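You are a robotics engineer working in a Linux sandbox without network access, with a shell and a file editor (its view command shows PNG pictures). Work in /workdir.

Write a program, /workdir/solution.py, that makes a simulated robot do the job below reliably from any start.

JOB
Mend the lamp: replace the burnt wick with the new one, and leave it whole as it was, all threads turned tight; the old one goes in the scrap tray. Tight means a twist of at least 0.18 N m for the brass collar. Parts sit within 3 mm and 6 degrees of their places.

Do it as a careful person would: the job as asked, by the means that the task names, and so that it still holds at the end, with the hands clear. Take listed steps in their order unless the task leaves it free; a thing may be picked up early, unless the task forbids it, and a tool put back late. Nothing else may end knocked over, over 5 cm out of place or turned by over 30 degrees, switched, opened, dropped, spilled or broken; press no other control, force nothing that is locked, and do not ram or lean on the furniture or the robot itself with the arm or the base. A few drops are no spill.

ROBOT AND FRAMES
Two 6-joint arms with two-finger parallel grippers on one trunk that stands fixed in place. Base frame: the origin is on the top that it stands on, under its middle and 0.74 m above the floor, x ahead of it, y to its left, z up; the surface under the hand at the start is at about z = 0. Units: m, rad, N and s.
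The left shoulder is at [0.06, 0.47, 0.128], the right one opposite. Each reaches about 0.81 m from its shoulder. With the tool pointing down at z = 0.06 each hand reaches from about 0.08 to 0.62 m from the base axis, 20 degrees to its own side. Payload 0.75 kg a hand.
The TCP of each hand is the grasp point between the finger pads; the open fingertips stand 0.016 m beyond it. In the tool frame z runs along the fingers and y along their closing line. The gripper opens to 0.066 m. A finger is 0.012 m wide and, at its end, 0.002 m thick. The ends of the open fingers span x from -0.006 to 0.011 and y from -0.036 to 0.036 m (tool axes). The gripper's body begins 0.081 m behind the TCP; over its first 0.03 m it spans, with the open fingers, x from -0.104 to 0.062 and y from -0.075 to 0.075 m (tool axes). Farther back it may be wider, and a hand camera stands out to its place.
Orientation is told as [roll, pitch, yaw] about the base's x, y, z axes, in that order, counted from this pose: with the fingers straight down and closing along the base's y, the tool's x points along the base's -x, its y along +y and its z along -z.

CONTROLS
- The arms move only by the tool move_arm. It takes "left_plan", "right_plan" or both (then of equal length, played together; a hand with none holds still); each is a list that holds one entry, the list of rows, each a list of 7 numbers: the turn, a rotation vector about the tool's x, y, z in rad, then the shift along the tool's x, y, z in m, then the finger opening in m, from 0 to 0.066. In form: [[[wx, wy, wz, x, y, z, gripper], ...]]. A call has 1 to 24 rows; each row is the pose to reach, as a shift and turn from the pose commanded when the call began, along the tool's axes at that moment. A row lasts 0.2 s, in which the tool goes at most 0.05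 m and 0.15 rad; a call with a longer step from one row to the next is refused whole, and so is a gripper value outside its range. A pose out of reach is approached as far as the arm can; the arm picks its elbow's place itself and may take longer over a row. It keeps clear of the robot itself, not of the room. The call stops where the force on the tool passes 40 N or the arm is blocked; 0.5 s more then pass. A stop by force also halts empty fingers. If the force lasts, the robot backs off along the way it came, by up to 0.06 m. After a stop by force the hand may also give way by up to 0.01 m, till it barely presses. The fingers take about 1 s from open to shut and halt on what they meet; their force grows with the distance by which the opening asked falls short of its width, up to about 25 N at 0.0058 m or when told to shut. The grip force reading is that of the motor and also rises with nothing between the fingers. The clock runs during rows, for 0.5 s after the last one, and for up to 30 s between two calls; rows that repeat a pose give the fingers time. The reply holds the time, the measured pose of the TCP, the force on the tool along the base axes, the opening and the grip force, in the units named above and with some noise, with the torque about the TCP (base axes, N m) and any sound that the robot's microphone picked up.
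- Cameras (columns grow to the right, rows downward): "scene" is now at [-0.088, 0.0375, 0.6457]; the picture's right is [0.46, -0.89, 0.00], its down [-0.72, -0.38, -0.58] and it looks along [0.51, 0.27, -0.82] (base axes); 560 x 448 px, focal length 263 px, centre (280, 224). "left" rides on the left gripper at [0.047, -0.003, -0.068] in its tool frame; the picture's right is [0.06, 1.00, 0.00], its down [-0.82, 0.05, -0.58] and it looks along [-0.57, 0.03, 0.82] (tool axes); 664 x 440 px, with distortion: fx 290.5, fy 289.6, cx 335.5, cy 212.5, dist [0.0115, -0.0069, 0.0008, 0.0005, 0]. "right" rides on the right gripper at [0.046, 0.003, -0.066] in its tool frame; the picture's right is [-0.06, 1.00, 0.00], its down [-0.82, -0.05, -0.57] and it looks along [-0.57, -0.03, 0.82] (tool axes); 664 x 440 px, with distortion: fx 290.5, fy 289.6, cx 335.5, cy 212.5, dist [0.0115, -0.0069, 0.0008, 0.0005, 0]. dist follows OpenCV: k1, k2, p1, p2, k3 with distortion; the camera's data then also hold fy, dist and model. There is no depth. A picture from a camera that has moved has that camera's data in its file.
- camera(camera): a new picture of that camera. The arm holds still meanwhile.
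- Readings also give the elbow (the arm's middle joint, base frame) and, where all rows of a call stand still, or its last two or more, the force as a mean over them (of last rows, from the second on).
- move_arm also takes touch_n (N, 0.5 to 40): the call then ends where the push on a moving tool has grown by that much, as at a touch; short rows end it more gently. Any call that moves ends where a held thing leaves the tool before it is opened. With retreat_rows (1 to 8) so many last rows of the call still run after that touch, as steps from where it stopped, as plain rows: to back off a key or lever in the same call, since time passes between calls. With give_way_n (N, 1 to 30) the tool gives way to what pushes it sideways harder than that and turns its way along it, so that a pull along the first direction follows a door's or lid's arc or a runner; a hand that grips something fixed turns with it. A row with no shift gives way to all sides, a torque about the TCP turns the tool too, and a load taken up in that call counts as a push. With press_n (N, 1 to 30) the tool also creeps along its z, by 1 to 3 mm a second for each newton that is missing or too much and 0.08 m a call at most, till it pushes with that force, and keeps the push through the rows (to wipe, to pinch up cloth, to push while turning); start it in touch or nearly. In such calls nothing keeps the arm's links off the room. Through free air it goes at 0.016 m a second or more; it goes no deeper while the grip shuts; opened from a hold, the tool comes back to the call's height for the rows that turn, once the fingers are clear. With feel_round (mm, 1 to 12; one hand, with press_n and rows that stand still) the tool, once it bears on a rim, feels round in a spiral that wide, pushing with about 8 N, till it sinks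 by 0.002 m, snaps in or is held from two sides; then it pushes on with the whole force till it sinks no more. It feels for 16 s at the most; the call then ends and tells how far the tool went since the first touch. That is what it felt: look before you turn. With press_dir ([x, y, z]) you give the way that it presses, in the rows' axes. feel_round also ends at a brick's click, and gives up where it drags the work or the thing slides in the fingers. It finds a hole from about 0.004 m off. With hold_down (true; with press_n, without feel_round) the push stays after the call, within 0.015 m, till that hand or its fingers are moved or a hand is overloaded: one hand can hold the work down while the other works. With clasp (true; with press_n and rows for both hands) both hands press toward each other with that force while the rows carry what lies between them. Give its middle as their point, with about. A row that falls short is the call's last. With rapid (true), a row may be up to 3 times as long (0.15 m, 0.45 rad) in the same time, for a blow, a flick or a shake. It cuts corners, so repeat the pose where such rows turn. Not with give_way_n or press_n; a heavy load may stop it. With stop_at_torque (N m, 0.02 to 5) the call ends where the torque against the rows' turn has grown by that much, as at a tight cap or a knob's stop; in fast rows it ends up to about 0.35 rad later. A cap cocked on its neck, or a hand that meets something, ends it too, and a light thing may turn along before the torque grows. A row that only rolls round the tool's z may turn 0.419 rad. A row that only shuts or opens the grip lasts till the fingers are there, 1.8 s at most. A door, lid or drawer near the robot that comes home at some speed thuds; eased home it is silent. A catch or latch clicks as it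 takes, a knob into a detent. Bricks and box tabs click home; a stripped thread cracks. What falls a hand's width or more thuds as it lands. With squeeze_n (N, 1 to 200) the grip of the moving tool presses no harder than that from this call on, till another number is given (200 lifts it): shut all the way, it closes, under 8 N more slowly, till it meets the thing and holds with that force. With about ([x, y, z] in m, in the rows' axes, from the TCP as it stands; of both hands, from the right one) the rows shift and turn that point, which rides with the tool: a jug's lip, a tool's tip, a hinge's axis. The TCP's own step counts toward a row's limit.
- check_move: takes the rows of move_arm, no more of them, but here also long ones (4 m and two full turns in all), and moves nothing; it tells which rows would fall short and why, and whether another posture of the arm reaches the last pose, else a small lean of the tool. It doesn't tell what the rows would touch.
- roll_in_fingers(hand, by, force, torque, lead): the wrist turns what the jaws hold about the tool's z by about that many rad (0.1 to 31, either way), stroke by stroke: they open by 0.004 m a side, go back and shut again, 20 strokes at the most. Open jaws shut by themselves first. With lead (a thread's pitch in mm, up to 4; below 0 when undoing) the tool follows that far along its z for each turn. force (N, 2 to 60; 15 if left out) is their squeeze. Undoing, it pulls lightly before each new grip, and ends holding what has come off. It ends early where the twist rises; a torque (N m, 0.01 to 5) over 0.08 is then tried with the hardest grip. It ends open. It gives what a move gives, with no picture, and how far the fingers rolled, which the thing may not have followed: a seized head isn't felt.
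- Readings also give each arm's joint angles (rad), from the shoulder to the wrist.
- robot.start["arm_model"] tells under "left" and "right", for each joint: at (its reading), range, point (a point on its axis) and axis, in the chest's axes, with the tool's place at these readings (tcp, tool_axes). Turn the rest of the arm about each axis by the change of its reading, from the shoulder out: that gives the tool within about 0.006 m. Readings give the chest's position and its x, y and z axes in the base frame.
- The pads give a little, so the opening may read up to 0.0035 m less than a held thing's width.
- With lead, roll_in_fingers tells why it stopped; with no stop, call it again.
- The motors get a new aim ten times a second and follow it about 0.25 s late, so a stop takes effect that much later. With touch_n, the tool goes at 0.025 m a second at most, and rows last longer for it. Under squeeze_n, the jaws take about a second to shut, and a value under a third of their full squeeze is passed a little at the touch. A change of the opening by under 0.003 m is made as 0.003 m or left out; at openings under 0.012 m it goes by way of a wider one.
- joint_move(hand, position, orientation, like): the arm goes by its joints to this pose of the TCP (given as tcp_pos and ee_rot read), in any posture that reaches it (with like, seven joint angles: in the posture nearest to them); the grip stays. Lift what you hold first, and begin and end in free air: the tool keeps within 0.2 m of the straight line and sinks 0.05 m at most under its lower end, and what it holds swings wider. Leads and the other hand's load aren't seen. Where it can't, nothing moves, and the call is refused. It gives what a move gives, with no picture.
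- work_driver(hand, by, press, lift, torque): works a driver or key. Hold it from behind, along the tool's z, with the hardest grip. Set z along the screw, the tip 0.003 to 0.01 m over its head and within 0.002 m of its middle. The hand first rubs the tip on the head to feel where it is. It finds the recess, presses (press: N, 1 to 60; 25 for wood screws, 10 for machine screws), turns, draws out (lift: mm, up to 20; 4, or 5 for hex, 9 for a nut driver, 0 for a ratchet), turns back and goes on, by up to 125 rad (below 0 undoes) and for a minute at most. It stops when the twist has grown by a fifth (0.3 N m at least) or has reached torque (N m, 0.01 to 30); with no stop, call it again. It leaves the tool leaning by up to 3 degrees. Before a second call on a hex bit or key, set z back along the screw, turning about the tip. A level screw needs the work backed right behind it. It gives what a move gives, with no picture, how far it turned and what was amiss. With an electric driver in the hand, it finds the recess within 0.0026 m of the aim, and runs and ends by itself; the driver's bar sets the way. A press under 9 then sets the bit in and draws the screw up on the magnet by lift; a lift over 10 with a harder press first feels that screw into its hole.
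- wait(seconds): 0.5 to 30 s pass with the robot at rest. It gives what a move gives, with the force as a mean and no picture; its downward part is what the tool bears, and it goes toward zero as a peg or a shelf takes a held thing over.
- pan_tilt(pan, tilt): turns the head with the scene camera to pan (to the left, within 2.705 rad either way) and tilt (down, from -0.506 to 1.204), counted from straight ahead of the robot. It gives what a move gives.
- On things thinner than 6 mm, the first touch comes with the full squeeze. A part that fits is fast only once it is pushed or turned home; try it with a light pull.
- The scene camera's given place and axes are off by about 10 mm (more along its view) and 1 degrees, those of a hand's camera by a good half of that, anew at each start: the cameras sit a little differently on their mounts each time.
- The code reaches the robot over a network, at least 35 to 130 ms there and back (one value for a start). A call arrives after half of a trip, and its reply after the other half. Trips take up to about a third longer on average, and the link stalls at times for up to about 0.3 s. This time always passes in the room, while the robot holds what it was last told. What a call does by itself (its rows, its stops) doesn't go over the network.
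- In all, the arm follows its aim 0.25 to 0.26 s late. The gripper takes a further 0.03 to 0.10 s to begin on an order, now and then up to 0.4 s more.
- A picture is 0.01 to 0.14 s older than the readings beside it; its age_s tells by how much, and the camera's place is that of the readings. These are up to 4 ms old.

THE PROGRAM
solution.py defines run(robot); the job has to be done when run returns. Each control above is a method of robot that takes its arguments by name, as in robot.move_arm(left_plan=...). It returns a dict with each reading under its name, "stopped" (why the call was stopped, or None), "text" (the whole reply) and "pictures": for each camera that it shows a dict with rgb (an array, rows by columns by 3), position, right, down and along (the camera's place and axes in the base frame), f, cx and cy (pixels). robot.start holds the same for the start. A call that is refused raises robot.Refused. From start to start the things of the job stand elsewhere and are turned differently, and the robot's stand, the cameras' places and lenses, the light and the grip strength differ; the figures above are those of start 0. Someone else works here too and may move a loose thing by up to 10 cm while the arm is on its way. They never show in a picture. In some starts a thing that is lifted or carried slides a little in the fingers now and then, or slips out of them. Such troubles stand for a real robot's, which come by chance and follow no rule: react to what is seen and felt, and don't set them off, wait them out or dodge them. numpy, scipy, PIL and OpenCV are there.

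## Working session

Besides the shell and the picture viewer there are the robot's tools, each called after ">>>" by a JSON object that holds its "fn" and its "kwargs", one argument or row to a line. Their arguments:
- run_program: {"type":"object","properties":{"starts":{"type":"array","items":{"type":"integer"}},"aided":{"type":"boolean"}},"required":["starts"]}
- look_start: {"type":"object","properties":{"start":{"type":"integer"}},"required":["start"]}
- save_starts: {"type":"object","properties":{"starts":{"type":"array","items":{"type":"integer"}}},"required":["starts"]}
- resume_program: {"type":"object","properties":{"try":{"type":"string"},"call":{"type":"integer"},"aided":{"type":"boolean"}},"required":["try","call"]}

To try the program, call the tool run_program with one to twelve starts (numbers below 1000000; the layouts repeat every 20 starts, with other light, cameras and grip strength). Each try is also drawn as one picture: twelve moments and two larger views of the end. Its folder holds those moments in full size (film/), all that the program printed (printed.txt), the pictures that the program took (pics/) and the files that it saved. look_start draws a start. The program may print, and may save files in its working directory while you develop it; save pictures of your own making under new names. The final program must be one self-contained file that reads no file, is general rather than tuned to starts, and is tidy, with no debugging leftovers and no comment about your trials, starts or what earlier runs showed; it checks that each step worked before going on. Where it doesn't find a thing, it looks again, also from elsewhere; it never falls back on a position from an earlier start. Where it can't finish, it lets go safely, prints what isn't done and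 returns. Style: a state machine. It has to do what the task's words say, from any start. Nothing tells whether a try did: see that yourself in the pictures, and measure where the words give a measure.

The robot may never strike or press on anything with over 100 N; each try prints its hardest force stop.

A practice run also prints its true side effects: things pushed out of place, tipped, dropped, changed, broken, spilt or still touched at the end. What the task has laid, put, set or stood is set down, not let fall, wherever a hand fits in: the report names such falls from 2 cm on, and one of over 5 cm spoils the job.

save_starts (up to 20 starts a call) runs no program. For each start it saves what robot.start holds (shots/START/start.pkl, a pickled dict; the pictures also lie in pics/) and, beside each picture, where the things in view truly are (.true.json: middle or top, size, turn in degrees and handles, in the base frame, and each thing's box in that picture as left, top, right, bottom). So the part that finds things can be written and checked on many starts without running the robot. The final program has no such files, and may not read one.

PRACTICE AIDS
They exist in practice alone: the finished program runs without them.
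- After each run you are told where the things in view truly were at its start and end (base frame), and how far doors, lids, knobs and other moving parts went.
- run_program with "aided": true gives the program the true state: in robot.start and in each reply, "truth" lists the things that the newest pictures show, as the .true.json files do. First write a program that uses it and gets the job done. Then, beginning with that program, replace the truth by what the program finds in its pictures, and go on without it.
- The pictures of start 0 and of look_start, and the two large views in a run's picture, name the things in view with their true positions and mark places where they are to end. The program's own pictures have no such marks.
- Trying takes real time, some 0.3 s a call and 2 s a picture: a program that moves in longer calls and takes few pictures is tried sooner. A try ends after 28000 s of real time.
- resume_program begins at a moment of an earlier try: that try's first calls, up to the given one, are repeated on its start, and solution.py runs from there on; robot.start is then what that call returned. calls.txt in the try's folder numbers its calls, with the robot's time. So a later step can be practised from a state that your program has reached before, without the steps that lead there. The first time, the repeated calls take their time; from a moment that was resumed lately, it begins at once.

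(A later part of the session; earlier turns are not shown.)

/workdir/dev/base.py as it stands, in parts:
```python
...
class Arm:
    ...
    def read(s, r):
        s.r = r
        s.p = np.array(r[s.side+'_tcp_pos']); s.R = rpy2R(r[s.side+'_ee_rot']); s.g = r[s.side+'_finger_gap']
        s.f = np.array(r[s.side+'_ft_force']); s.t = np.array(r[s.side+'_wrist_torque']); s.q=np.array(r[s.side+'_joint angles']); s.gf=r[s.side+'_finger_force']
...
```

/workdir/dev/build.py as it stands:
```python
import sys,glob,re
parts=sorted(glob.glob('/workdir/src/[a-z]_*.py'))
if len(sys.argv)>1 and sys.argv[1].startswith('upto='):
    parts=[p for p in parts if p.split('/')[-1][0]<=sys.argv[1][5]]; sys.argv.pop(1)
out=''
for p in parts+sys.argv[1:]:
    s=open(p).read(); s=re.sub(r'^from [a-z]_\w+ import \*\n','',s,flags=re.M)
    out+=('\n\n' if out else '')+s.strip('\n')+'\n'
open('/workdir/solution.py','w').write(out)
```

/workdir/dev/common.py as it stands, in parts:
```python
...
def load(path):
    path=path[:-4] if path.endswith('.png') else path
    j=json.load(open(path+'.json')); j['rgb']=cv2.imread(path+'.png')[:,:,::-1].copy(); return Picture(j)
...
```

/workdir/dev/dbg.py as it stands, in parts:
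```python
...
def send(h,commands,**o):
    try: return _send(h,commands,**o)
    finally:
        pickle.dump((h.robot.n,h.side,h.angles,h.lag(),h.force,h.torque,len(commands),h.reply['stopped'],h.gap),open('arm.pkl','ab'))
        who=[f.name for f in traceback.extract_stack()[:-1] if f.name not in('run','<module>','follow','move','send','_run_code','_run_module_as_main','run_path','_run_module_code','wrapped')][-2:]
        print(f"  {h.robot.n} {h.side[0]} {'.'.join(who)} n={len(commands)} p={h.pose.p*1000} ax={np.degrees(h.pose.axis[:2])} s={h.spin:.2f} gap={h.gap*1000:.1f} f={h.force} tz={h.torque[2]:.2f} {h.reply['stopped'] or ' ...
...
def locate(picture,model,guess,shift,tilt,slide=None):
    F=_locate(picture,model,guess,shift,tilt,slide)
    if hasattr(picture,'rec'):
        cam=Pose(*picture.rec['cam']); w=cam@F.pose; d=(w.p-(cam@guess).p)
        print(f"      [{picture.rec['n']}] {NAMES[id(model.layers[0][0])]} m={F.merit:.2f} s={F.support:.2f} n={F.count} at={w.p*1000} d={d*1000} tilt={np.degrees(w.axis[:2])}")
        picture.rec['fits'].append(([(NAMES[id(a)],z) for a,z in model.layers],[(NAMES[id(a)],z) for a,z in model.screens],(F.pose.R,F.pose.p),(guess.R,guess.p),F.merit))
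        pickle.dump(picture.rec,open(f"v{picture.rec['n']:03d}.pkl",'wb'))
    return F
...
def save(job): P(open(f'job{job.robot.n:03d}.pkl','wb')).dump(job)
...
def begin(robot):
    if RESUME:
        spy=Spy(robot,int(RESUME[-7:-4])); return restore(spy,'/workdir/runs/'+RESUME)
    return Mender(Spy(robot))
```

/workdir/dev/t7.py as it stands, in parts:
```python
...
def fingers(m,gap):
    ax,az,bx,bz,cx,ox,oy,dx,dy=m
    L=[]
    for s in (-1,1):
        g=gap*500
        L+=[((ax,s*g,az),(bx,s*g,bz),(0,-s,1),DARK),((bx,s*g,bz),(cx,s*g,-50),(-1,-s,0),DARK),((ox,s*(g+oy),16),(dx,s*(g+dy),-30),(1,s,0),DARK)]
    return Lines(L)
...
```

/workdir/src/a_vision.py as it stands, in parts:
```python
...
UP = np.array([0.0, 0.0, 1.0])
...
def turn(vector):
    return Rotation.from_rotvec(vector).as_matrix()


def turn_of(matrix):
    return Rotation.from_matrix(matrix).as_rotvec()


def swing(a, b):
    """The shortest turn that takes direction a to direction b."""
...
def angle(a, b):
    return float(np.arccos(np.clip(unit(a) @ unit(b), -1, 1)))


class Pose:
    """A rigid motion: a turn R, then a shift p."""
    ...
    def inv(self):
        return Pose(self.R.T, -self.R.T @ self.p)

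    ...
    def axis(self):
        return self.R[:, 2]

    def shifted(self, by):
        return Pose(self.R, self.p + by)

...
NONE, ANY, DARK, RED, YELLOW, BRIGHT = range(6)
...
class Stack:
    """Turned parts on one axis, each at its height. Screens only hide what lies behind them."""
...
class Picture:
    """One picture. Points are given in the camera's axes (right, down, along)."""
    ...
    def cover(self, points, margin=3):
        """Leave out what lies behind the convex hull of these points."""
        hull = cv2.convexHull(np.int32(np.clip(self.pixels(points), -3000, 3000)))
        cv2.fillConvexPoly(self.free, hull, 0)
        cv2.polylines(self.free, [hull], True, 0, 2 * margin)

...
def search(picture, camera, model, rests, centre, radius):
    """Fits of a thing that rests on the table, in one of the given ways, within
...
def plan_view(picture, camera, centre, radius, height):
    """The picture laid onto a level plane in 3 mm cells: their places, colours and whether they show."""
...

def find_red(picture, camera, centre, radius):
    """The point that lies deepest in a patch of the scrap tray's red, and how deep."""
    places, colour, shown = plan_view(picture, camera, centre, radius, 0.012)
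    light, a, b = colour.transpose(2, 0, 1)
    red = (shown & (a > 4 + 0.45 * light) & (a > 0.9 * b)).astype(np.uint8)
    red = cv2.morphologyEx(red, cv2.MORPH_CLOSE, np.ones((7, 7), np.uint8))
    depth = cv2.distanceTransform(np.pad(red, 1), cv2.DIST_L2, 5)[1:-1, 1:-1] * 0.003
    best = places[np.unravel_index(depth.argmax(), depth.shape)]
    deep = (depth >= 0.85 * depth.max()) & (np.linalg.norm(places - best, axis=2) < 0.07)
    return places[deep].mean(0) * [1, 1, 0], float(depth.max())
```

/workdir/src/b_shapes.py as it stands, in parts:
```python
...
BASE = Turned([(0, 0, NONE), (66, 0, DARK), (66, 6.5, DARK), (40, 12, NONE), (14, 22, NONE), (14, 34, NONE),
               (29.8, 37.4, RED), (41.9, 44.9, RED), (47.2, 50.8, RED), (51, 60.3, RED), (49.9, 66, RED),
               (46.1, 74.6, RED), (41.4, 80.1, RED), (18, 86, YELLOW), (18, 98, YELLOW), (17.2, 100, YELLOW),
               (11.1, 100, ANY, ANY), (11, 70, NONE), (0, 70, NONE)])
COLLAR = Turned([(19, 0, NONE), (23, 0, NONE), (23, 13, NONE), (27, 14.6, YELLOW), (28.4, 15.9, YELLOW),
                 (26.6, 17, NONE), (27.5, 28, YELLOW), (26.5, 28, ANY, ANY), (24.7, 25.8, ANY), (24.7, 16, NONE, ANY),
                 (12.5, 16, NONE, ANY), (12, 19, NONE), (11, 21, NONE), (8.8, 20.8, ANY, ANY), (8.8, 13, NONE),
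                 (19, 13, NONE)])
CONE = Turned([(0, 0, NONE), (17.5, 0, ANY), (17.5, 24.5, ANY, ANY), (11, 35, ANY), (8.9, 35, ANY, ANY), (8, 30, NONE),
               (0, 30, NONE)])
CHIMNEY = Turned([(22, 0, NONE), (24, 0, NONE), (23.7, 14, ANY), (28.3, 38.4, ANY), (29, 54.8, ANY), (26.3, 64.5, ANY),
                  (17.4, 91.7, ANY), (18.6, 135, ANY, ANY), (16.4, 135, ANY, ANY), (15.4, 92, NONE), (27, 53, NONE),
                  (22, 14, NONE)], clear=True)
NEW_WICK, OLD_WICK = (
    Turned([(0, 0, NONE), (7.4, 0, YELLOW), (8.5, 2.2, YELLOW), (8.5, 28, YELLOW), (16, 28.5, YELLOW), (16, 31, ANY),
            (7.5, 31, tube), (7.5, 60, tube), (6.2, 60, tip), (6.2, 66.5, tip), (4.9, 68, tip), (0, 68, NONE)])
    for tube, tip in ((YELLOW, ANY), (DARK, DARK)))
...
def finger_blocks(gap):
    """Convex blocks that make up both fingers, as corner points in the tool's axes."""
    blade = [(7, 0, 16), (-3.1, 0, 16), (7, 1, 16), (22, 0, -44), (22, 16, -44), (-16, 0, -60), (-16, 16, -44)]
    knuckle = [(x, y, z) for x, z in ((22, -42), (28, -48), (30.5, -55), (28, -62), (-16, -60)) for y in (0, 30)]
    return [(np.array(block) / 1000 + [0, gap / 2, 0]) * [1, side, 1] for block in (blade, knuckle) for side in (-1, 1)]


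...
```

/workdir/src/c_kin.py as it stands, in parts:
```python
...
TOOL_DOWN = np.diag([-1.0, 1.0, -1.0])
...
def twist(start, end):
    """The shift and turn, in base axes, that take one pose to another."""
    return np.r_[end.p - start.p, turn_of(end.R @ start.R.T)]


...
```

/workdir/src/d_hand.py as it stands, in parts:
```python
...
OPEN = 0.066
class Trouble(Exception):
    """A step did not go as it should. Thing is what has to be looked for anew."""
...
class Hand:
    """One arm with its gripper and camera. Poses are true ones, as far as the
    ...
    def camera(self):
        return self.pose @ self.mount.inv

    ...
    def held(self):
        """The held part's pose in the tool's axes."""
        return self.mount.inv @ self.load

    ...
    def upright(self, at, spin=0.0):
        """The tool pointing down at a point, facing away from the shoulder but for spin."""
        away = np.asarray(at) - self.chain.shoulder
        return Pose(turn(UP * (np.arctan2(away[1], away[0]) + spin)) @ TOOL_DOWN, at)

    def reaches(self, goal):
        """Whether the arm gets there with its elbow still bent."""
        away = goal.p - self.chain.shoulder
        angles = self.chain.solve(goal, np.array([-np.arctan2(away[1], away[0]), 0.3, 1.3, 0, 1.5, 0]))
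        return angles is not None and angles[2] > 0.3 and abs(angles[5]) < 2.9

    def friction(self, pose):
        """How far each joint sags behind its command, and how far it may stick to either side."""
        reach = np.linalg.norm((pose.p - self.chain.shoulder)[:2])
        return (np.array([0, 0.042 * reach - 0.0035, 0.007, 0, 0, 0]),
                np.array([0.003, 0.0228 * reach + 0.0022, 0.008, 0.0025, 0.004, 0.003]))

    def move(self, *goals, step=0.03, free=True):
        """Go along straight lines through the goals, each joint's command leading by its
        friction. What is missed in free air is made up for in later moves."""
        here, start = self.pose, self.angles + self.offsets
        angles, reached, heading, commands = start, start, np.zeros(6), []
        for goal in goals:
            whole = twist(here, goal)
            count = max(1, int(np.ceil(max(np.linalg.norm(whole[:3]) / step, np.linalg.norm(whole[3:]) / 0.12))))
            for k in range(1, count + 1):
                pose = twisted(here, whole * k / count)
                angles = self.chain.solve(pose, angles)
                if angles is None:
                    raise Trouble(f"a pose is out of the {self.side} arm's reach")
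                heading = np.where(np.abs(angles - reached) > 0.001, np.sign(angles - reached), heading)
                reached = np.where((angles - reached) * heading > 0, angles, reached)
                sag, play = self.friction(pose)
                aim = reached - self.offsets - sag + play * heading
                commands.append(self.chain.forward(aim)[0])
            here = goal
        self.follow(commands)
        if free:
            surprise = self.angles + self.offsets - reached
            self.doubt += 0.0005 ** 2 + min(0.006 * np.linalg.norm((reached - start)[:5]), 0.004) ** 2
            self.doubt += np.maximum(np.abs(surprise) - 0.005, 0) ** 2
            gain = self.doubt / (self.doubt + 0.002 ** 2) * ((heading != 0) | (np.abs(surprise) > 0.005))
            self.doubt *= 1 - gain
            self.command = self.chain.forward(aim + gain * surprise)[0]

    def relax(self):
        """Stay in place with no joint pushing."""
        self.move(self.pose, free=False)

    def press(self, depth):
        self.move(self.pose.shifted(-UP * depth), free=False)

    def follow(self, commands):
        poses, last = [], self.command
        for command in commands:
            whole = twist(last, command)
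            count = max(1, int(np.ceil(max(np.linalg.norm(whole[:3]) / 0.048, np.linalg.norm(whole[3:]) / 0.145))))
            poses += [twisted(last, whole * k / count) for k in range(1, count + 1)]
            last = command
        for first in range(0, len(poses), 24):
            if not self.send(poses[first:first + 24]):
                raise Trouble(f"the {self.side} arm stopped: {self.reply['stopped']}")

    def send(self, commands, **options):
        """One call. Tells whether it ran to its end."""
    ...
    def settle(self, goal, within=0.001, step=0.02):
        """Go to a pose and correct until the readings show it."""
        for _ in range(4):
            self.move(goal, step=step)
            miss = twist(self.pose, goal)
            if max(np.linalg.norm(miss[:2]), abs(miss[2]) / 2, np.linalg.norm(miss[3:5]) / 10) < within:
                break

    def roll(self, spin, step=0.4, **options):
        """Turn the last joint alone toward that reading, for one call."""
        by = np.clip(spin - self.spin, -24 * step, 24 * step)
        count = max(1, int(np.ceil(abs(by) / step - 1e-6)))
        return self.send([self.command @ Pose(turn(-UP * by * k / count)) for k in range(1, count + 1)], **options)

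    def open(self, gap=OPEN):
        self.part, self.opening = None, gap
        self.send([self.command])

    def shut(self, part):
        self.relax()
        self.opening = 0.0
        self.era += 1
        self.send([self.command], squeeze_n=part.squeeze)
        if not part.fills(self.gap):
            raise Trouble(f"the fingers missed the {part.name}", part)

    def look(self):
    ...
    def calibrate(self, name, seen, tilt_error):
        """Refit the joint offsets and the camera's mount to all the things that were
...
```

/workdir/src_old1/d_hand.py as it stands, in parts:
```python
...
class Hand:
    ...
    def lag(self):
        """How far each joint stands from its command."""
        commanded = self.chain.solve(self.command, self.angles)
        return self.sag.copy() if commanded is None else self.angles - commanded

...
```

```bash
cd /workdir && python3 - <<'EOF'
p='src/a_vision.py'; s=open(p).read()
a=s.index('def find_red(')
s=s[:a]+'''def find_red(picture, camera, centre, radius):
    """The middle of the broadest patch of the scrap tray's red, if it has the tray's size."""
    places, colour, shown = plan_view(picture, camera, centre, radius, 0.015)
    light, a, b = colour.transpose(2, 0, 1)
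    red = (shown & (a > 4 + 0.45 * light) & (a > 0.9 * b)).astype(np.uint8)
    red = cv2.morphologyEx(red, cv2.MORPH_CLOSE, np.ones((5, 5), np.uint8))
    red = cv2.morphologyEx(red, cv2.MORPH_OPEN, np.ones((3, 3), np.uint8))
    count, labels = cv2.connectedComponents(red)
    best = (0, None)
    for patch in (places[labels == label][:, :2] for label in range(1, count)):
        middle, size, _ = cv2.minAreaRect(np.float32(patch * 1000))
        if 90 < min(size) < 135 and 125 < max(size) < 180 and len(patch) > best[0]:
            best = (len(patch), np.r_[middle, 0] / 1000)
    return best[1]
'''
open(p,'w').write(s)

p='src/d_hand.py'; s=open(p).read()
a=s.index('    def reaches(self'); b=s.index('    def friction(self')
s=s[:a]+'''    def radius(self, place):
        return np.linalg.norm((place - self.chain.shoulder)[:2])

    def ceiling(self, place):
        """How high the tool gets there, pointing down, with the elbow still bent."""
        return np.sqrt(max(0.6 ** 2 - self.radius(place) ** 2, 0)) - 0.07

'''+s[b:]
s=s.replace("reach = np.linalg.norm((pose.p - self.chain.shoulder)[:2])","reach = self.radius(pose.p)")
s=s.replace("def move(self, *goals, step=0.03, free=True):","def move(self, *goals, step=0.03, free=True, **options):")
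s=s.replace("        self.follow(commands)\n","        self.follow(commands, **options)\n")
s=s.replace("def follow(self, commands):","def follow(self, commands, **options):")
s=s.replace("self.send(poses[first:first + 24]):","self.send(poses[first:first + 24], **options):")
open(p,'w').write(s)
EOF
cat > src/e_job.py <<'EOF'
from d_hand import *


# --------------------------------------------------------------------- job

class Part:
    """A part of the lamp. Its foot is at seat when it is fitted, and begins to go in at
    entry. The TCP holds it at hold above its foot, where it is width wide."""

    def __init__(self, name, shape, seat, entry, hold, width, opening, squeeze):
        self.name, self.shape, self.seat, self.entry = name, shape, seat, entry
        self.hold, self.width, self.opening, self.squeeze = hold, width, opening, squeeze
        self.model = Stack((shape, 0))
        self.across = 0.0 if shape is COLLAR else 0.0025  # where along the tool's x its axis lies

    def fills(self, gap):
        return -0.007 < gap - self.width < 0.004


BURNT = Part("burnt wick", OLD_WICK, 0.072, 0.100, 0.052, 0.015, 0.040, 200)
FRESH = Part("new wick", NEW_WICK, 0.072, 0.100, 0.052, 0.015, 0.040, 200)
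RING = Part("brass collar", COLLAR, 0.091, 0.127, 0.020, 0.056, OPEN, 200)
CAP = Part("flame cone", CONE, 0.107, 0.130, 0.032, 0.035, 0.050, 200)
GLASS = Part("glass chimney", CHIMNEY, 0.107, 0.122, 0.120, 0.037, OPEN, 18)
WHOLE = [FRESH, RING, CAP, GLASS]

PITCH = 0.002
THREAD = 0.006      # how far the collar rises until it is free
STROKE = 2.6        # the wrist turns between this and its opposite
TIGHT = 0.28        # the twist to be read, well over the 0.18 N m asked
TABLE = np.array([0.25, 0.05, 0.0])
RESTS = {"left": np.array([0.24, 0.46, 0.28]), "right": np.array([0.28, -0.44, 0.28])}
FLAT = np.array([1.0, 1.0, 0.0])


def gripper_points(gap):
    """Points that fill the gripper, in the tool's axes."""
    body = np.mgrid[-0.104:0.07:13j, -0.075:0.075:11j, -0.11:-0.075:2j].reshape(3, -1).T
    blades = [a + np.linspace(0, 1, 4)[:, None] * (b - a) for block in finger_blocks(gap) for a, b in zip(block, block[3:])]
    return np.vstack([body, *blades])


def outline(hand):
    """Points that fill the gripper and what it holds, in the tool's axes."""
    points = gripper_points(max(hand.gap, hand.opening))
    return np.r_[points, hand.held(hand.part.shape.hull)] if hand.part else points


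def standing(pose, height):
    """An upright pose that shares with the given one its point at that height."""
    return Pose(p=pose(UP * height) - UP * height)


class Mender:
    def __init__(self, robot):
        self.robot = robot
        self.left, self.right = Hand(robot, "left"), Hand(robot, "right")
        self.lamp = self.tray = self.scene = None
        self.fitted = [BURNT, RING, CAP, GLASS]
        self.loose = {}
        self.rise = 0.0
        self.scrapped = self.tight = self.askew = False

    # ---- what stands where

    def seat(self, part):
        return part.seat + self.rise * (part is RING)

    def top(self):
        return max([BASE.height] + [self.seat(part) + part.shape.height for part in self.fitted])

    def missing(self):
        known = [*self.fitted, *self.loose, self.left.part, self.right.part]
        return [part for part in [BURNT] + WHOLE if part not in known]

    def wanted(self):
        """The part that is to be put in its place next."""
        if BURNT in self.fitted or self.fitted == WHOLE:
            return None
        return WHOLE[len(self.fitted)] if self.scrapped else BURNT

    def obstacles(self, but=None):
        """Upright cylinders: place, radius and height."""
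        things = [(np.zeros(3), 0.06, 0.05), (self.tray, 0.09, 0.025), (self.lamp, 0.066, 0.015), (self.lamp, 0.051, 0.1)]
        things += [(self.lamp, part.shape.radius, self.seat(part) + part.shape.height) for part in self.fitted]
        for part, pose in self.loose.items():
            if part is not but:
                top = pose(part.shape.hull)[:, 2].max()
                things += [(pose(UP * z), part.shape.radius, top) for z in np.linspace(0, part.shape.height, 4)]
        return [thing for thing in things if thing[0] is not None]

    def clearance(self, points, but=None):
        """How near the points come to the things, the head's mast or the leaflet's side of the table."""
        least = min((0.385 + 0.5 * points[:, 2] - points[:, 0]).min(), np.hypot(*points.T[:2]).min() - 0.03)
        for place, radius, top in self.obstacles(but):
            least = min(least, np.maximum(np.hypot(*(points - place).T[:2]) - radius, points[:, 2] - top).min())
        return least

    def floor(self, pose, points, margin):
        """The least height of the TCP at which the points pass over all within margin of them."""
        points = pose(points) - UP * pose.p[2]
        height = 0.045 - points[:, 2].min()
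        for place, radius, top in self.obstacles():
            near = np.hypot(*(points - place).T[:2]) < radius + margin
            height = max(height, top + 0.015 - points[near, 2].min(initial=1))
        return height

    def travel(self, hand, goal):
        """Go up, across and down to a pose, over all that stands between."""
        here, points = hand.pose, outline(hand)
        whole = twist(here, goal)
        if np.linalg.norm(whole[:2]) > 0.015 or np.linalg.norm(whole[3:]) > 0.5:
            first, last = hand.spin_of(here), hand.spin_of(goal)
            leans = [turn_of(hand.upright(pose.p, spin).R.T @ pose.R) for pose, spin in ((here, first), (goal, last))]
            count = int(np.ceil(max(np.linalg.norm(whole[:2]) / 0.028, (abs(last - first) + 0.3) / 0.11)))
            way = [hand.upright(here.p + k * whole[:3], first + k * (last - first)) @ Pose(turn(leans[0] + k * (leans[1] - leans[0])))
                   for k in np.linspace(0, 1, count + 1)]
            cruise = max(self.floor(pose, points, 0.04) for pose in way)
            heights = [max(self.floor(pose, points, 0.025), min(max(cruise, pose.p[2]), hand.ceiling(pose.p))) for pose in way]
            way = [pose.shifted(UP * (height - pose.p[2])) for pose, height in zip(way, heights)]
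            if way[0].p[2] > here.p[2] + 0.003:
                hand.move(way[0], step=0.02)
            hand.move(*way[1:], step=0.04)
        if np.linalg.norm(twist(hand.pose, goal)) > 0.004:
            hand.move(goal, step=0.02)

    def stand_aside(self, hand):
        if np.linalg.norm(hand.pose.p - RESTS[hand.side]) > 0.08:
            self.travel(hand, hand.upright(RESTS[hand.side]))

    def grasp_pose(self, hand, part, pose, spin):
        tool = hand.upright(pose(UP * part.hold), spin)
        return tool.shifted(-part.across * tool.R[:, 0])

    def best_spin(self, hand, part, pose):
        """The wrist's turn that leaves most room round a part on the table."""
        def merit(spin):
            room = self.clearance(self.grasp_pose(hand, part, pose, spin)(gripper_points(part.opening)), part)
            return min(room, 0.025) - 0.004 * abs(spin)

        return max(np.linspace(-2.4, 2.4, 13), key=merit)

    def within_reach(self, hand, place, radius=0.54):
        """Whether a hand works well there, with its forearm clear of the head's mast."""
        arm, mast = (place - hand.chain.shoulder)[:2], -hand.chain.shoulder[:2]
        share = np.clip(mast @ arm / (arm @ arm), 0, 1)
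        return 0.17 < np.linalg.norm(arm) < radius and np.linalg.norm(mast - share * arm) > 0.12

    def hand_for(self, place):
        """The hand that works at a place. The other one makes way."""
        nearer = self.left.radius(place) < self.right.radius(place)
        hand, other = (self.left, self.right) if nearer or self.within_reach(self.left, place) else (self.right, self.left)
        self.stand_aside(other)
        return hand

    def vantage(self, hand, place):
        """A pose from which the hand's camera shows a place beyond the fingertips."""
        choices = []
        for bearing in np.linspace(-np.pi, np.pi, 24, endpoint=False):
            facing = turn(UP * bearing)
            pose = Pose(facing @ TOOL_DOWN, place * FLAT - 0.13 * facing[:, 0])
            pose = pose.shifted(UP * max(0.16, self.floor(pose, outline(hand), 0.025)))
            if (self.within_reach(hand, pose.p) and pose.p[2] < hand.ceiling(pose.p) and abs(hand.spin_of(pose)) < STROKE
                    and self.clearance(pose(outline(hand))) > 0.012):
                choices.append(pose)
        return min(choices, key=lambda pose: abs(hand.spin_of(pose)), default=None)

    def free_spot(self, part, hands):
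        """A bare place near the lamp with room for the part and for the hands round it."""
        places, colour, shown = plan_view(self.scene, self.scene.pose, TABLE + [0, 0.1, 0], 0.3, 0.0)
        tint = np.linalg.norm(colour[..., 1:] - np.median(colour[shown], 0)[1:], axis=2)
        taken = places[shown & (cv2.blur(tint, (3, 3)) > 14)]
        taken = taken[np.linalg.norm(taken - self.lamp, axis=1) > 0.12]
        best = (-np.inf, None)
        for x in np.arange(0.12, 0.33, 0.02):
            for y in np.arange(-0.14, 0.26, 0.02):
                spot = Pose(p=[x, self.lamp[1] + y, 0])
                if not all(self.within_reach(hand, spot.p) for hand in hands):
                    continue
                room = [self.clearance(self.grasp_pose(hand, part, spot, 0)(gripper_points(part.opening)), part) for hand in hands]
                room.append(self.clearance(spot(part.shape.hull), part) - 0.015)
                room.append(np.linalg.norm(taken - spot.p, axis=1).min(initial=1) - part.shape.radius)
                if part is GLASS and FRESH in self.loose:
                    room.append(np.linalg.norm(self.loose[FRESH].p - spot.p) - 0.17)
                merit = min(*room, 0.03) - 0.05 * np.linalg.norm(spot.p - self.lamp) + 0.02 * y * (len(hands) == 1)
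                best = max(best, (merit, spot), key=lambda choice: choice[0])
        return best[1]

    # ---- looking

    def overlook(self, pan=None, tilt=None):
        if pan is not None:
            self.robot.pan_tilt(pan=pan, tilt=tilt)
        return Picture(self.robot.camera(camera="scene")["pictures"]["scene"])

    def overviews(self):
        """Pictures from the head: as it stands, then turned to either side."""
        yield self.overlook()
        for pan, tilt in ((0.0, 1.0), (0.9, 0.9), (-0.6, 1.0), (0.45, 0.95)):
            yield self.overlook(pan, tilt)

    def sightings(self, picture, camera, part, centre, radius):
        """Poses on the table, away from the things that are known, at which a part seems to be."""
        known = [(self.lamp, 0.07)] + [(pose(UP * other.shape.height / 2), 0.03) for other, pose in self.loose.items()]
        found = []
        for fit in search(picture, camera, part.model, [Pose()], centre, radius):
            pose = camera @ fit.pose
            middle = pose(UP * part.shape.height / 2)
            if fit.merit > 0.35 and middle[0] < 0.42 and all(np.linalg.norm((middle - at)[:2]) > near for at, near in known):
                found.append(Pose(p=pose.p * FLAT))
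        return found

    def spot(self, hand, picture, model, guess, least):
        """Find an upright thing on the table: where it was, else round about."""
        doubt = 1 if hand.sightings else 2.5
        fit = locate(picture, model, hand.camera.inv @ guess, 0.005 * doubt, 0.025 * doubt, 0.012 * doubt)
        if fit.merit < least + 0.1:
            others = search(picture, hand.camera, model, [Pose()], guess.p, 0.13)[:2]
            fit = max([fit] + [locate(picture, model, other.pose, 0.005 * doubt, 0.025 * doubt) for other in others],
                      key=lambda fit: fit.merit)
        found = hand.camera @ fit.pose
        if fit.merit < least or abs(found.p[2]) > 0.012 * doubt or angle(found.axis, UP) > 0.08 * doubt:
            return None
        if np.linalg.norm(found.p - guess.p) > 0.008:
            hand.era += 1
        return fit.pose

    def see_lamp(self, picture):
        hand = self.left
        screens = [(part.shape, self.seat(part)) for part in self.fitted]
        seen = self.spot(hand, picture, Stack((BASE, 0), screens=screens), Pose(p=self.lamp), 0.45)
        if seen is None:
            raise Trouble("the lamp is not where it was", "lamp")
        hand.calibrate("lamp", seen, 0.006)
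        self.lamp = standing(hand.camera @ seen, 0.08).p

    def see_fitted(self, picture, part):
        """The pose of a part in the lamp."""
        screens = [(BASE, -self.seat(part))]
        screens += [(other.shape, self.seat(other) - self.seat(part)) for other in self.fitted if other is not part]
        guess = self.left.camera.inv @ Pose(p=self.lamp + UP * self.seat(part))
        fit = locate(picture, Stack((part.shape, 0), screens=screens), guess, 0.003, 0.03)
        if fit.merit < 0.42:
            raise Trouble(f"the {part.name} is not seen in the lamp", part)
        pose = self.left.camera @ fit.pose
        if part is RING:
            self.rise = pose.p[2] - self.lamp[2] - RING.seat
        return pose

    def examine(self, part):
        picture = self.left.look()
        self.see_lamp(picture)
        return self.see_fitted(picture, part)

    def see_loose(self, hand, part):
        seen = self.spot(hand, hand.look(), part.model, self.loose[part], 0.45)
        if seen is None:
            raise Trouble(f"the {part.name} is not where it was", part)
        hand.calibrate(part.name, seen, 0.015)
        self.loose[part] = standing(hand.camera @ seen, part.hold)
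        return self.loose[part]

    def see_load(self, hand):
        """Measure how the part sits in the fingers. Gives the picture with the part left out."""
        picture, part = hand.look(), hand.part
        kept = refine(picture, part.model, hand.grip, hand.grip, UP * part.hold, 0.0006, 0.006, (2, 1.5, 1, 1))
        slid = locate(picture, part.model, hand.grip, 0.004, 0.08)
        if slid.support > max(kept.support + 0.08, 0.45):
            hand.grip = hand.load = slid.pose
        elif kept.support > 0.4:
            hand.load = kept.pose
        picture.cover(hand.load(part.shape.hull))
        picture.slot = None
        return picture

    # ---- handling

    def reach_for(self, hand, part):
        """Bring the open fingers round a part, looking again at each step."""
        def sight():
            return self.see_loose(hand, part) if part in self.loose else standing(self.examine(part), part.hold)

        pose = self.loose[part] if part in self.loose else Pose(p=self.lamp + UP * self.seat(part))
        over = part.shape.height - part.hold + 0.03 + 0.02 * (part is RING and part in self.fitted)
        hand.opening = OPEN
        for lift in (over + 0.02 * (part is not GLASS), over, over, over):
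            spin = self.best_spin(hand, part, pose) if part in self.loose else 0.0
            self.travel(hand, self.grasp_pose(hand, part, pose, spin).shifted(UP * lift))
            pose = sight()
            if np.linalg.norm(twist(hand.pose, self.grasp_pose(hand, part, pose, spin))[:2]) < 0.004:
                break
        else:
            raise Trouble(f"the hand does not come to rest over the {part.name}")
        hand.opening = part.opening
        hand.settle(self.grasp_pose(hand, part, pose, spin).shifted(UP * (over - 0.008)), 0.002)
        hand.move(self.grasp_pose(hand, part, pose, spin), step=0.005, touch_n=14)
        for _ in range(3):
            pose = sight()
            miss = twist(hand.pose, self.grasp_pose(hand, part, pose, spin))
            if np.linalg.norm(miss[:2]) < 0.0015 and abs(miss[2]) < 0.002:
                break
            if np.linalg.norm(miss[:3]) > 0.008:
                raise Trouble(f"the {part.name} has moved")
            hand.settle(self.grasp_pose(hand, part, pose, spin))
        return pose

    def grasp(self, hand, part):
        pose = self.reach_for(hand, part)
        hand.shut(part)
        middle = hand.pose.inv(pose(UP * part.hold)) * [1, 0, 1]
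        hand.part = part
        hand.grip = hand.load = hand.mount @ Pose(hand.pose.R.T, middle + hand.pose.R.T @ -UP * part.hold)

    def placing(self, hand, foot, spin=0.0):
        """The tool's pose that stands the held part upright with its foot there."""
        R = hand.upright(foot, spin).R
        R = swing(R @ hand.held.axis, UP) @ R
        return Pose(R, foot - R @ hand.held.p)

    def lower(self, hand, goal, beyond, push=4.5):
        """Go down toward the goal and that far beyond, in short steps, until the load
        bears. Gives how far above the goal that was, or None."""
        height, easy = hand.pose.p[2] - goal.p[2], np.clip(hand.force[2], 3.0, 8.0)
        while height > -beyond:
            height -= 0.0015 if height < 0.004 or hand.force[2] > easy + 2.5 else 0.003
            hand.move(goal.shifted(UP * height), step=0.005, free=False)
            above = hand.pose.p[2] - goal.p[2]
            if hand.force[2] > easy + push or above - height > push / 1000:
                return above
        return None

    def let_go(self, hand):
        """Ease off, open the fingers and rise clear of the part."""
        part, pose = hand.part, hand.pose
        hand.relax()
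        hand.open(part.opening)
        hand.move(pose.shifted(UP * (part.shape.height - part.hold + 0.035)), step=0.01)
        hand.opening = OPEN

    def stand(self, hand, foot):
        """Stand the held part on the table or in the tray."""
        part = hand.part
        spin = self.best_spin(hand, part, Pose(p=foot))
        self.travel(hand, self.placing(hand, foot + UP * 0.035, spin))
        self.see_load(hand)
        hand.move(self.placing(hand, foot + UP * 0.009, spin), step=0.005, touch_n=14)
        if self.lower(hand, self.placing(hand, foot, spin), 0.025) is None:
            raise Trouble(f"nothing bears the {part.name}")
        self.loose[part] = standing(hand.pose @ hand.held, part.hold)
        self.let_go(hand)
        self.see_loose(hand, part)

    def draw_out(self, part):
        hand = self.left
        self.fitted.remove(part)
        self.askew = False
        hand.move(hand.pose.shifted(UP * (self.lamp[2] + self.top() + 0.015 - (hand.pose @ hand.held).p[2])), step=0.008)

    def line_up(self, height, spin, nudge):
        """Bring the held part's foot onto the lamp's axis, but for nudge, at that height."""
        hand = self.left
        for _ in range(4):
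            self.see_lamp(self.see_load(hand))
            foot = (hand.pose @ hand.held).p
            if np.linalg.norm((foot - self.lamp - nudge)[:2]) < 0.0012:
                break
            level = max(height, foot[2] - self.lamp[2] - 0.004)
            hand.settle(self.placing(hand, self.lamp + nudge + UP * level, spin), 0.0008)
        hand.move(self.placing(hand, self.lamp + nudge + UP * height, spin), step=0.005)

    def wind_up(self, spin):
        """Roll the open fingers round the collar to the start of a stroke, centre them and grip."""
        hand = self.left
        hand.roll(spin)
        for _ in range(3):
            goal = self.grasp_pose(hand, RING, standing(self.examine(RING), RING.hold), spin)
            miss = twist(hand.pose, goal)
            if np.linalg.norm(miss[:2]) < 0.0012 and abs(miss[2]) < 0.0025:
                break
            if np.linalg.norm(miss[:3]) > 0.012:
                raise Trouble("the lamp has moved")
            hand.settle(goal, 0.0008)
        hand.shut(RING)

    def twist_felt(self):
        """The twist that the left hand gives in the tightening sense, as a mean at rest."""
        self.left.send([self.left.command] * 3)
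        return self.left.torque[2]

    # ---- states

    def decide(self):
        if self.lamp is None or self.tray is None:
            return self.survey
        if self.right.part:
            return self.pass_on
        if self.left.part:
            return self.scrap if self.left.part is BURNT else self.fit if self.left.part is self.wanted() else self.park
        if self.missing():
            return self.seek
        if BURNT in self.fitted or self.askew:
            return self.unscrew if self.fitted[-1] is RING else self.lift_off
        if RING in self.fitted and not self.tight:
            return self.tighten
        return self.pick_up if self.wanted() else self.finish

    def survey(self):
        """Find the lamp, the tray and the new wick from the head."""
        for hand in (self.right, self.left):
            if abs(hand.pose.p[1]) < 0.28:
                hand.move(hand.upright([*RESTS[hand.side][:2], hand.pose.p[2]]))
        model = Stack((BASE, 0), *[(COLLAR, RING.seat)] * (RING in self.fitted))
        for picture in self.overviews():
            if self.lamp is None:
                fits = search(picture, picture.pose, model, [Pose()], TABLE, 0.33)
                if fits and fits[0].merit > 0.46:
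                    self.lamp, self.scene = (picture.pose @ fits[0].pose).p * FLAT, picture
            if self.tray is None:
                self.tray = find_red(picture, picture.pose, TABLE + [0, 0.2, 0], 0.4)
            if self.lamp is not None and self.tray is not None:
                break
        else:
            raise Trouble("the lamp or the scrap tray is not in sight")
        if FRESH in self.missing():
            for pose in self.sightings(self.scene, self.scene.pose, FRESH, TABLE, 0.33)[:1]:
                self.loose[FRESH] = pose
        return self.decide

    def seek(self):
        raise Trouble("a part is missing")

    def lift_off(self):
        part = self.fitted[-1]
        self.stand_aside(self.right)
        self.grasp(self.left, part)
        self.draw_out(part)
        return self.decide

    def unscrew(self):
        hand = self.left
        self.reach_for(hand, RING)
        for _ in range(7):
            self.wind_up(-STROKE)
            if self.rise < 0.001:
                self.loosen()
            hand.roll(STROKE, 0.25)
            self.examine(RING)
            if self.rise > THREAD - 0.0008:
                start = hand.pose
                hand.move(start.shifted(UP * 0.004), step=0.002, free=False)
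                pose = self.examine(RING)
                if self.rise > THREAD + 0.0018:
                    hand.part = RING
                    hand.grip = hand.load = hand.camera.inv @ pose
                    self.draw_out(RING)
                    hand.roll(0.0, 0.25)
                    return self.decide
                hand.move(start, free=False)
            hand.open()
        raise Trouble("the collar does not come off")

    def loosen(self):
        """Turn the gripped collar a little, pressing the lamp down until it stays behind."""
        hand = self.left
        for depth in (0.002, 0.005, 0.008):
            hand.press(depth)
            hand.roll(hand.spin + 0.15, 0.04)
            if self.twist_felt() > -0.2:
                hand.relax()
                return
        raise Trouble("the lamp turns with its collar")

    def park(self):
        self.stand(self.left, self.free_spot(self.left.part, [self.left]).p)
        return self.decide

    def scrap(self):
        hand = self.left
        pose = self.vantage(hand, self.tray)
        if pose is None:
            raise Trouble("there is no view of the scrap tray")
        self.travel(hand, pose)
        tray = find_red(self.see_load(hand), hand.camera, self.tray, 0.22)
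        if tray is None:
            raise Trouble("the scrap tray is not where it was", "tray")
        self.tray = tray
        self.stand(hand, tray + UP * 0.004)
        self.scrapped = True
        return self.decide

    def pick_up(self):
        part = self.wanted()
        hand = self.hand_for(self.loose[part].p)
        self.grasp(hand, part)
        del self.loose[part]
        hand.move(hand.pose.shifted(UP * 0.025), step=0.008)
        return self.decide

    def pass_on(self):
        self.stand(self.right, self.free_spot(self.right.part, [self.left, self.right]).p)
        self.stand_aside(self.right)
        return self.decide

    def fit(self):
        hand, part = self.left, self.left.part
        spin, seat = STROKE * (part is RING), part.seat + THREAD * (part is RING)
        self.travel(hand, self.placing(hand, self.lamp + UP * (self.top() + 0.016), spin))
        self.line_up(self.top() + 0.006, spin, np.zeros(3))
        for nudge in 0.0015 * np.array([[0, 0, 0], [0, 0, 0], [1, 0, 0], [-1, 0, 0], [0, 1, 0], [0, -1, 0]]):
            self.line_up(part.entry + 0.004, spin, nudge)
            above = self.lower(hand, self.placing(hand, self.lamp + nudge + UP * seat, spin), 0.008)
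            if above is None:
                raise Trouble(f"nothing bears the {part.name}")
            if above < 0.0025:
                break
            hand.move(hand.pose.shifted(UP * max(part.entry + 0.008 - seat - above, 0.005)), step=0.005)
        else:
            raise Trouble(f"the {part.name} does not go in")
        self.fitted.append(part)
        if part is RING:
            self.rise, self.tight = THREAD, False
            hand.relax()
            hand.open()
            return self.tighten
        self.let_go(hand)
        pose = self.examine(part)
        miss = pose(UP * part.shape.height / 2) - self.lamp - UP * (seat + part.shape.height / 2)
        self.askew = np.linalg.norm(miss[:2]) > 0.0026 or miss[2] > 0.002 or angle(pose.axis, UP) > 0.075
        return self.decide

    def tighten(self):
        hand = self.left
        if np.linalg.norm(hand.pose.p - self.lamp - UP * (self.seat(RING) + RING.hold)) > 0.008:
            self.reach_for(hand, RING)
        for _ in range(8):
            self.wind_up(STROKE)
            hand.press(0.0025)
            idle = self.twist_felt()
            slack = 2 * np.pi * (self.rise - 0.0008) / PITCH
            running = slack < 0.5 or hand.roll(max(hand.spin - slack, -STROKE), 0.25, stop_at_torque=0.2)
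            while running and hand.spin > 0.1 - STROKE:
                running = hand.roll(-STROKE, 0.05, stop_at_torque=0.18)
            if not running:
                self.tight = self.pull_up(idle)
            hand.open()
            if self.tight:
                self.examine(RING)
                self.tight = self.rise < 0.001
            if self.tight:
                hand.roll(0.0)
                hand.move(hand.pose.shifted(UP * 0.05), step=0.01)
                return self.decide
        raise Trouble("the collar does not come tight")

    def pull_up(self, idle):
        """Turn the seated collar in small steps, pressing the lamp down, until it takes the twist."""
        hand = self.left
        hand.press(0.003)
        for _ in range(12):
            hand.send([hand.command @ Pose(turn(UP * 0.015))])
            if self.twist_felt() - min(idle, 0) > TIGHT + max(idle, 0):
                return True
        return False

    def finish(self):
        for hand in (self.left, self.right):
            self.stand_aside(hand)
        print("The lamp is whole again with its new wick, and the burnt one is in the scrap tray.")

    def recover(self, trouble):
        return None


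def run(robot):
    job = Mender(robot)
    state = job.survey
    while state:
        try:
            state = state()
        except (Trouble, robot.Refused) as trouble:
            print("Trouble:", trouble)
            state = job.recover(trouble)
EOF
python3 - <<'EOF'
p='/workdir/src/d_hand.py'; s=open(p).read()
s=s.replace('''    def radius(self, place):''','''    def spin_of(self, pose):
        facing = self.upright(pose.p).R[:, 1]
        return np.arctan2(np.cross(facing, pose.R[:, 1])[2], facing @ pose.R[:, 1])

    def radius(self, place):''')
open(p,'w').write(s)
p='/workdir/dev/dbg.py'; s=open(p).read()
s=s.replace("    pickle.dump((h.robot.n,h.side,h.angles,h.lag(),h.force,h.torque,len(commands),h.reply['stopped'],h.gap),open('arm.pkl','ab'))\n    ","")
s+='''
_refine=refine
def refine(picture,model,pose,guess,pivot,shift,tilt,*a):
    F=_refine(picture,model,pose,guess,pivot,shift,tilt,*a)
    if sys._getframe(1).f_code.co_name=='see_load':
        cam=Pose(*picture.rec['cam']); w=cam@F.pose
        print(f"      [{picture.rec['n']}] kept s={F.support:.2f} at={w.p*1000} d={(w.p-(cam@guess).p)*1000} tilt={np.degrees(w.axis[:2])}")
    return F
_find_red=find_red
def find_red(picture,*a):
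    r=_find_red(picture,*a); print('      RED',None if r is None else r*1000); return r
def run(robot):
    job=begin(robot); state=job.decide
    while state:
        try:
            if state.__name__!='decide': print('STATE',state.__name__,'call',job.robot.n); save(job)
            state=state()
        except (Trouble,robot.Refused) as trouble:
            print('TROUBLE',job.robot.n,trouble); save(job)
            state=job.recover(trouble)
'''
open(p,'w').write(s)
EOF
sed -n 22,30p dev/dbg.py
cat > dev/t24.py <<'EOF'
from common import *
from e_job import *
for k in range(20):
    pic=load(f'/workdir/shots/{k}/pics/000_scene.png'); T={t['name']:t for t in json.load(open(f'/workdir/shots/{k}/pics/000_scene.true.json'))['things']}
    r=find_red(pic,pic.pose,TABLE+[0,0.2,0],0.4)
    print(k,None if r is None else ((r-T['scrap tray']['centre'])*1000)[:2].round())
EOF
cd dev && python3 t24.py
```

```text
_send=Hand.send
def send(h,commands,**o):
    try: return _send(h,commands,**o)
    finally:
        who=[f.name for f in traceback.extract_stack()[:-1] if f.name not in('run','<module>','follow','move','send','_run_code','_run_module_as_main','run_path','_run_module_code','wrapped')][-2:]
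        print(f"  {h.robot.n} {h.side[0]} {'.'.join(who)} n={len(commands)} p={h.pose.p*1000} ax={np.degrees(h.pose.axis[:2])} s={h.spin:.2f} gap={h.gap*1000:.1f} f={h.force} tz={h.torque[2]:.2f} {h.reply['stopped'] or ''} {o or ''}",('| '+h.robot.changes) if h.robot.changes else '')
Hand.send=send
_look=Hand.look
def look(h):
0 [0. 2.]
1 [-5. 12.]
2 [19. -1.]
3 [ 3. 11.]
4 [-18. -12.]
5 [-5.  7.]
6 [ 8. -2.]
7 [-3.  9.]
8 [2. 5.]
9 [15. 20.]
10 [17.  6.]
11 [ 0. -4.]
12 [14. -7.]
13 [ 5. -3.]
14 [  9. -15.]
15 [-8.  6.]
16 [0. 8.]
17 [ 6. 23.]
18 [-18. -30.]
19 [3. 8.]
```

```bash
cd /workdir && python3 dev/build.py dev/dbg.py && python3 -m pyflakes solution.py 2>/dev/null | head; python3 -c "import solution"
```

```text
(no output)
```

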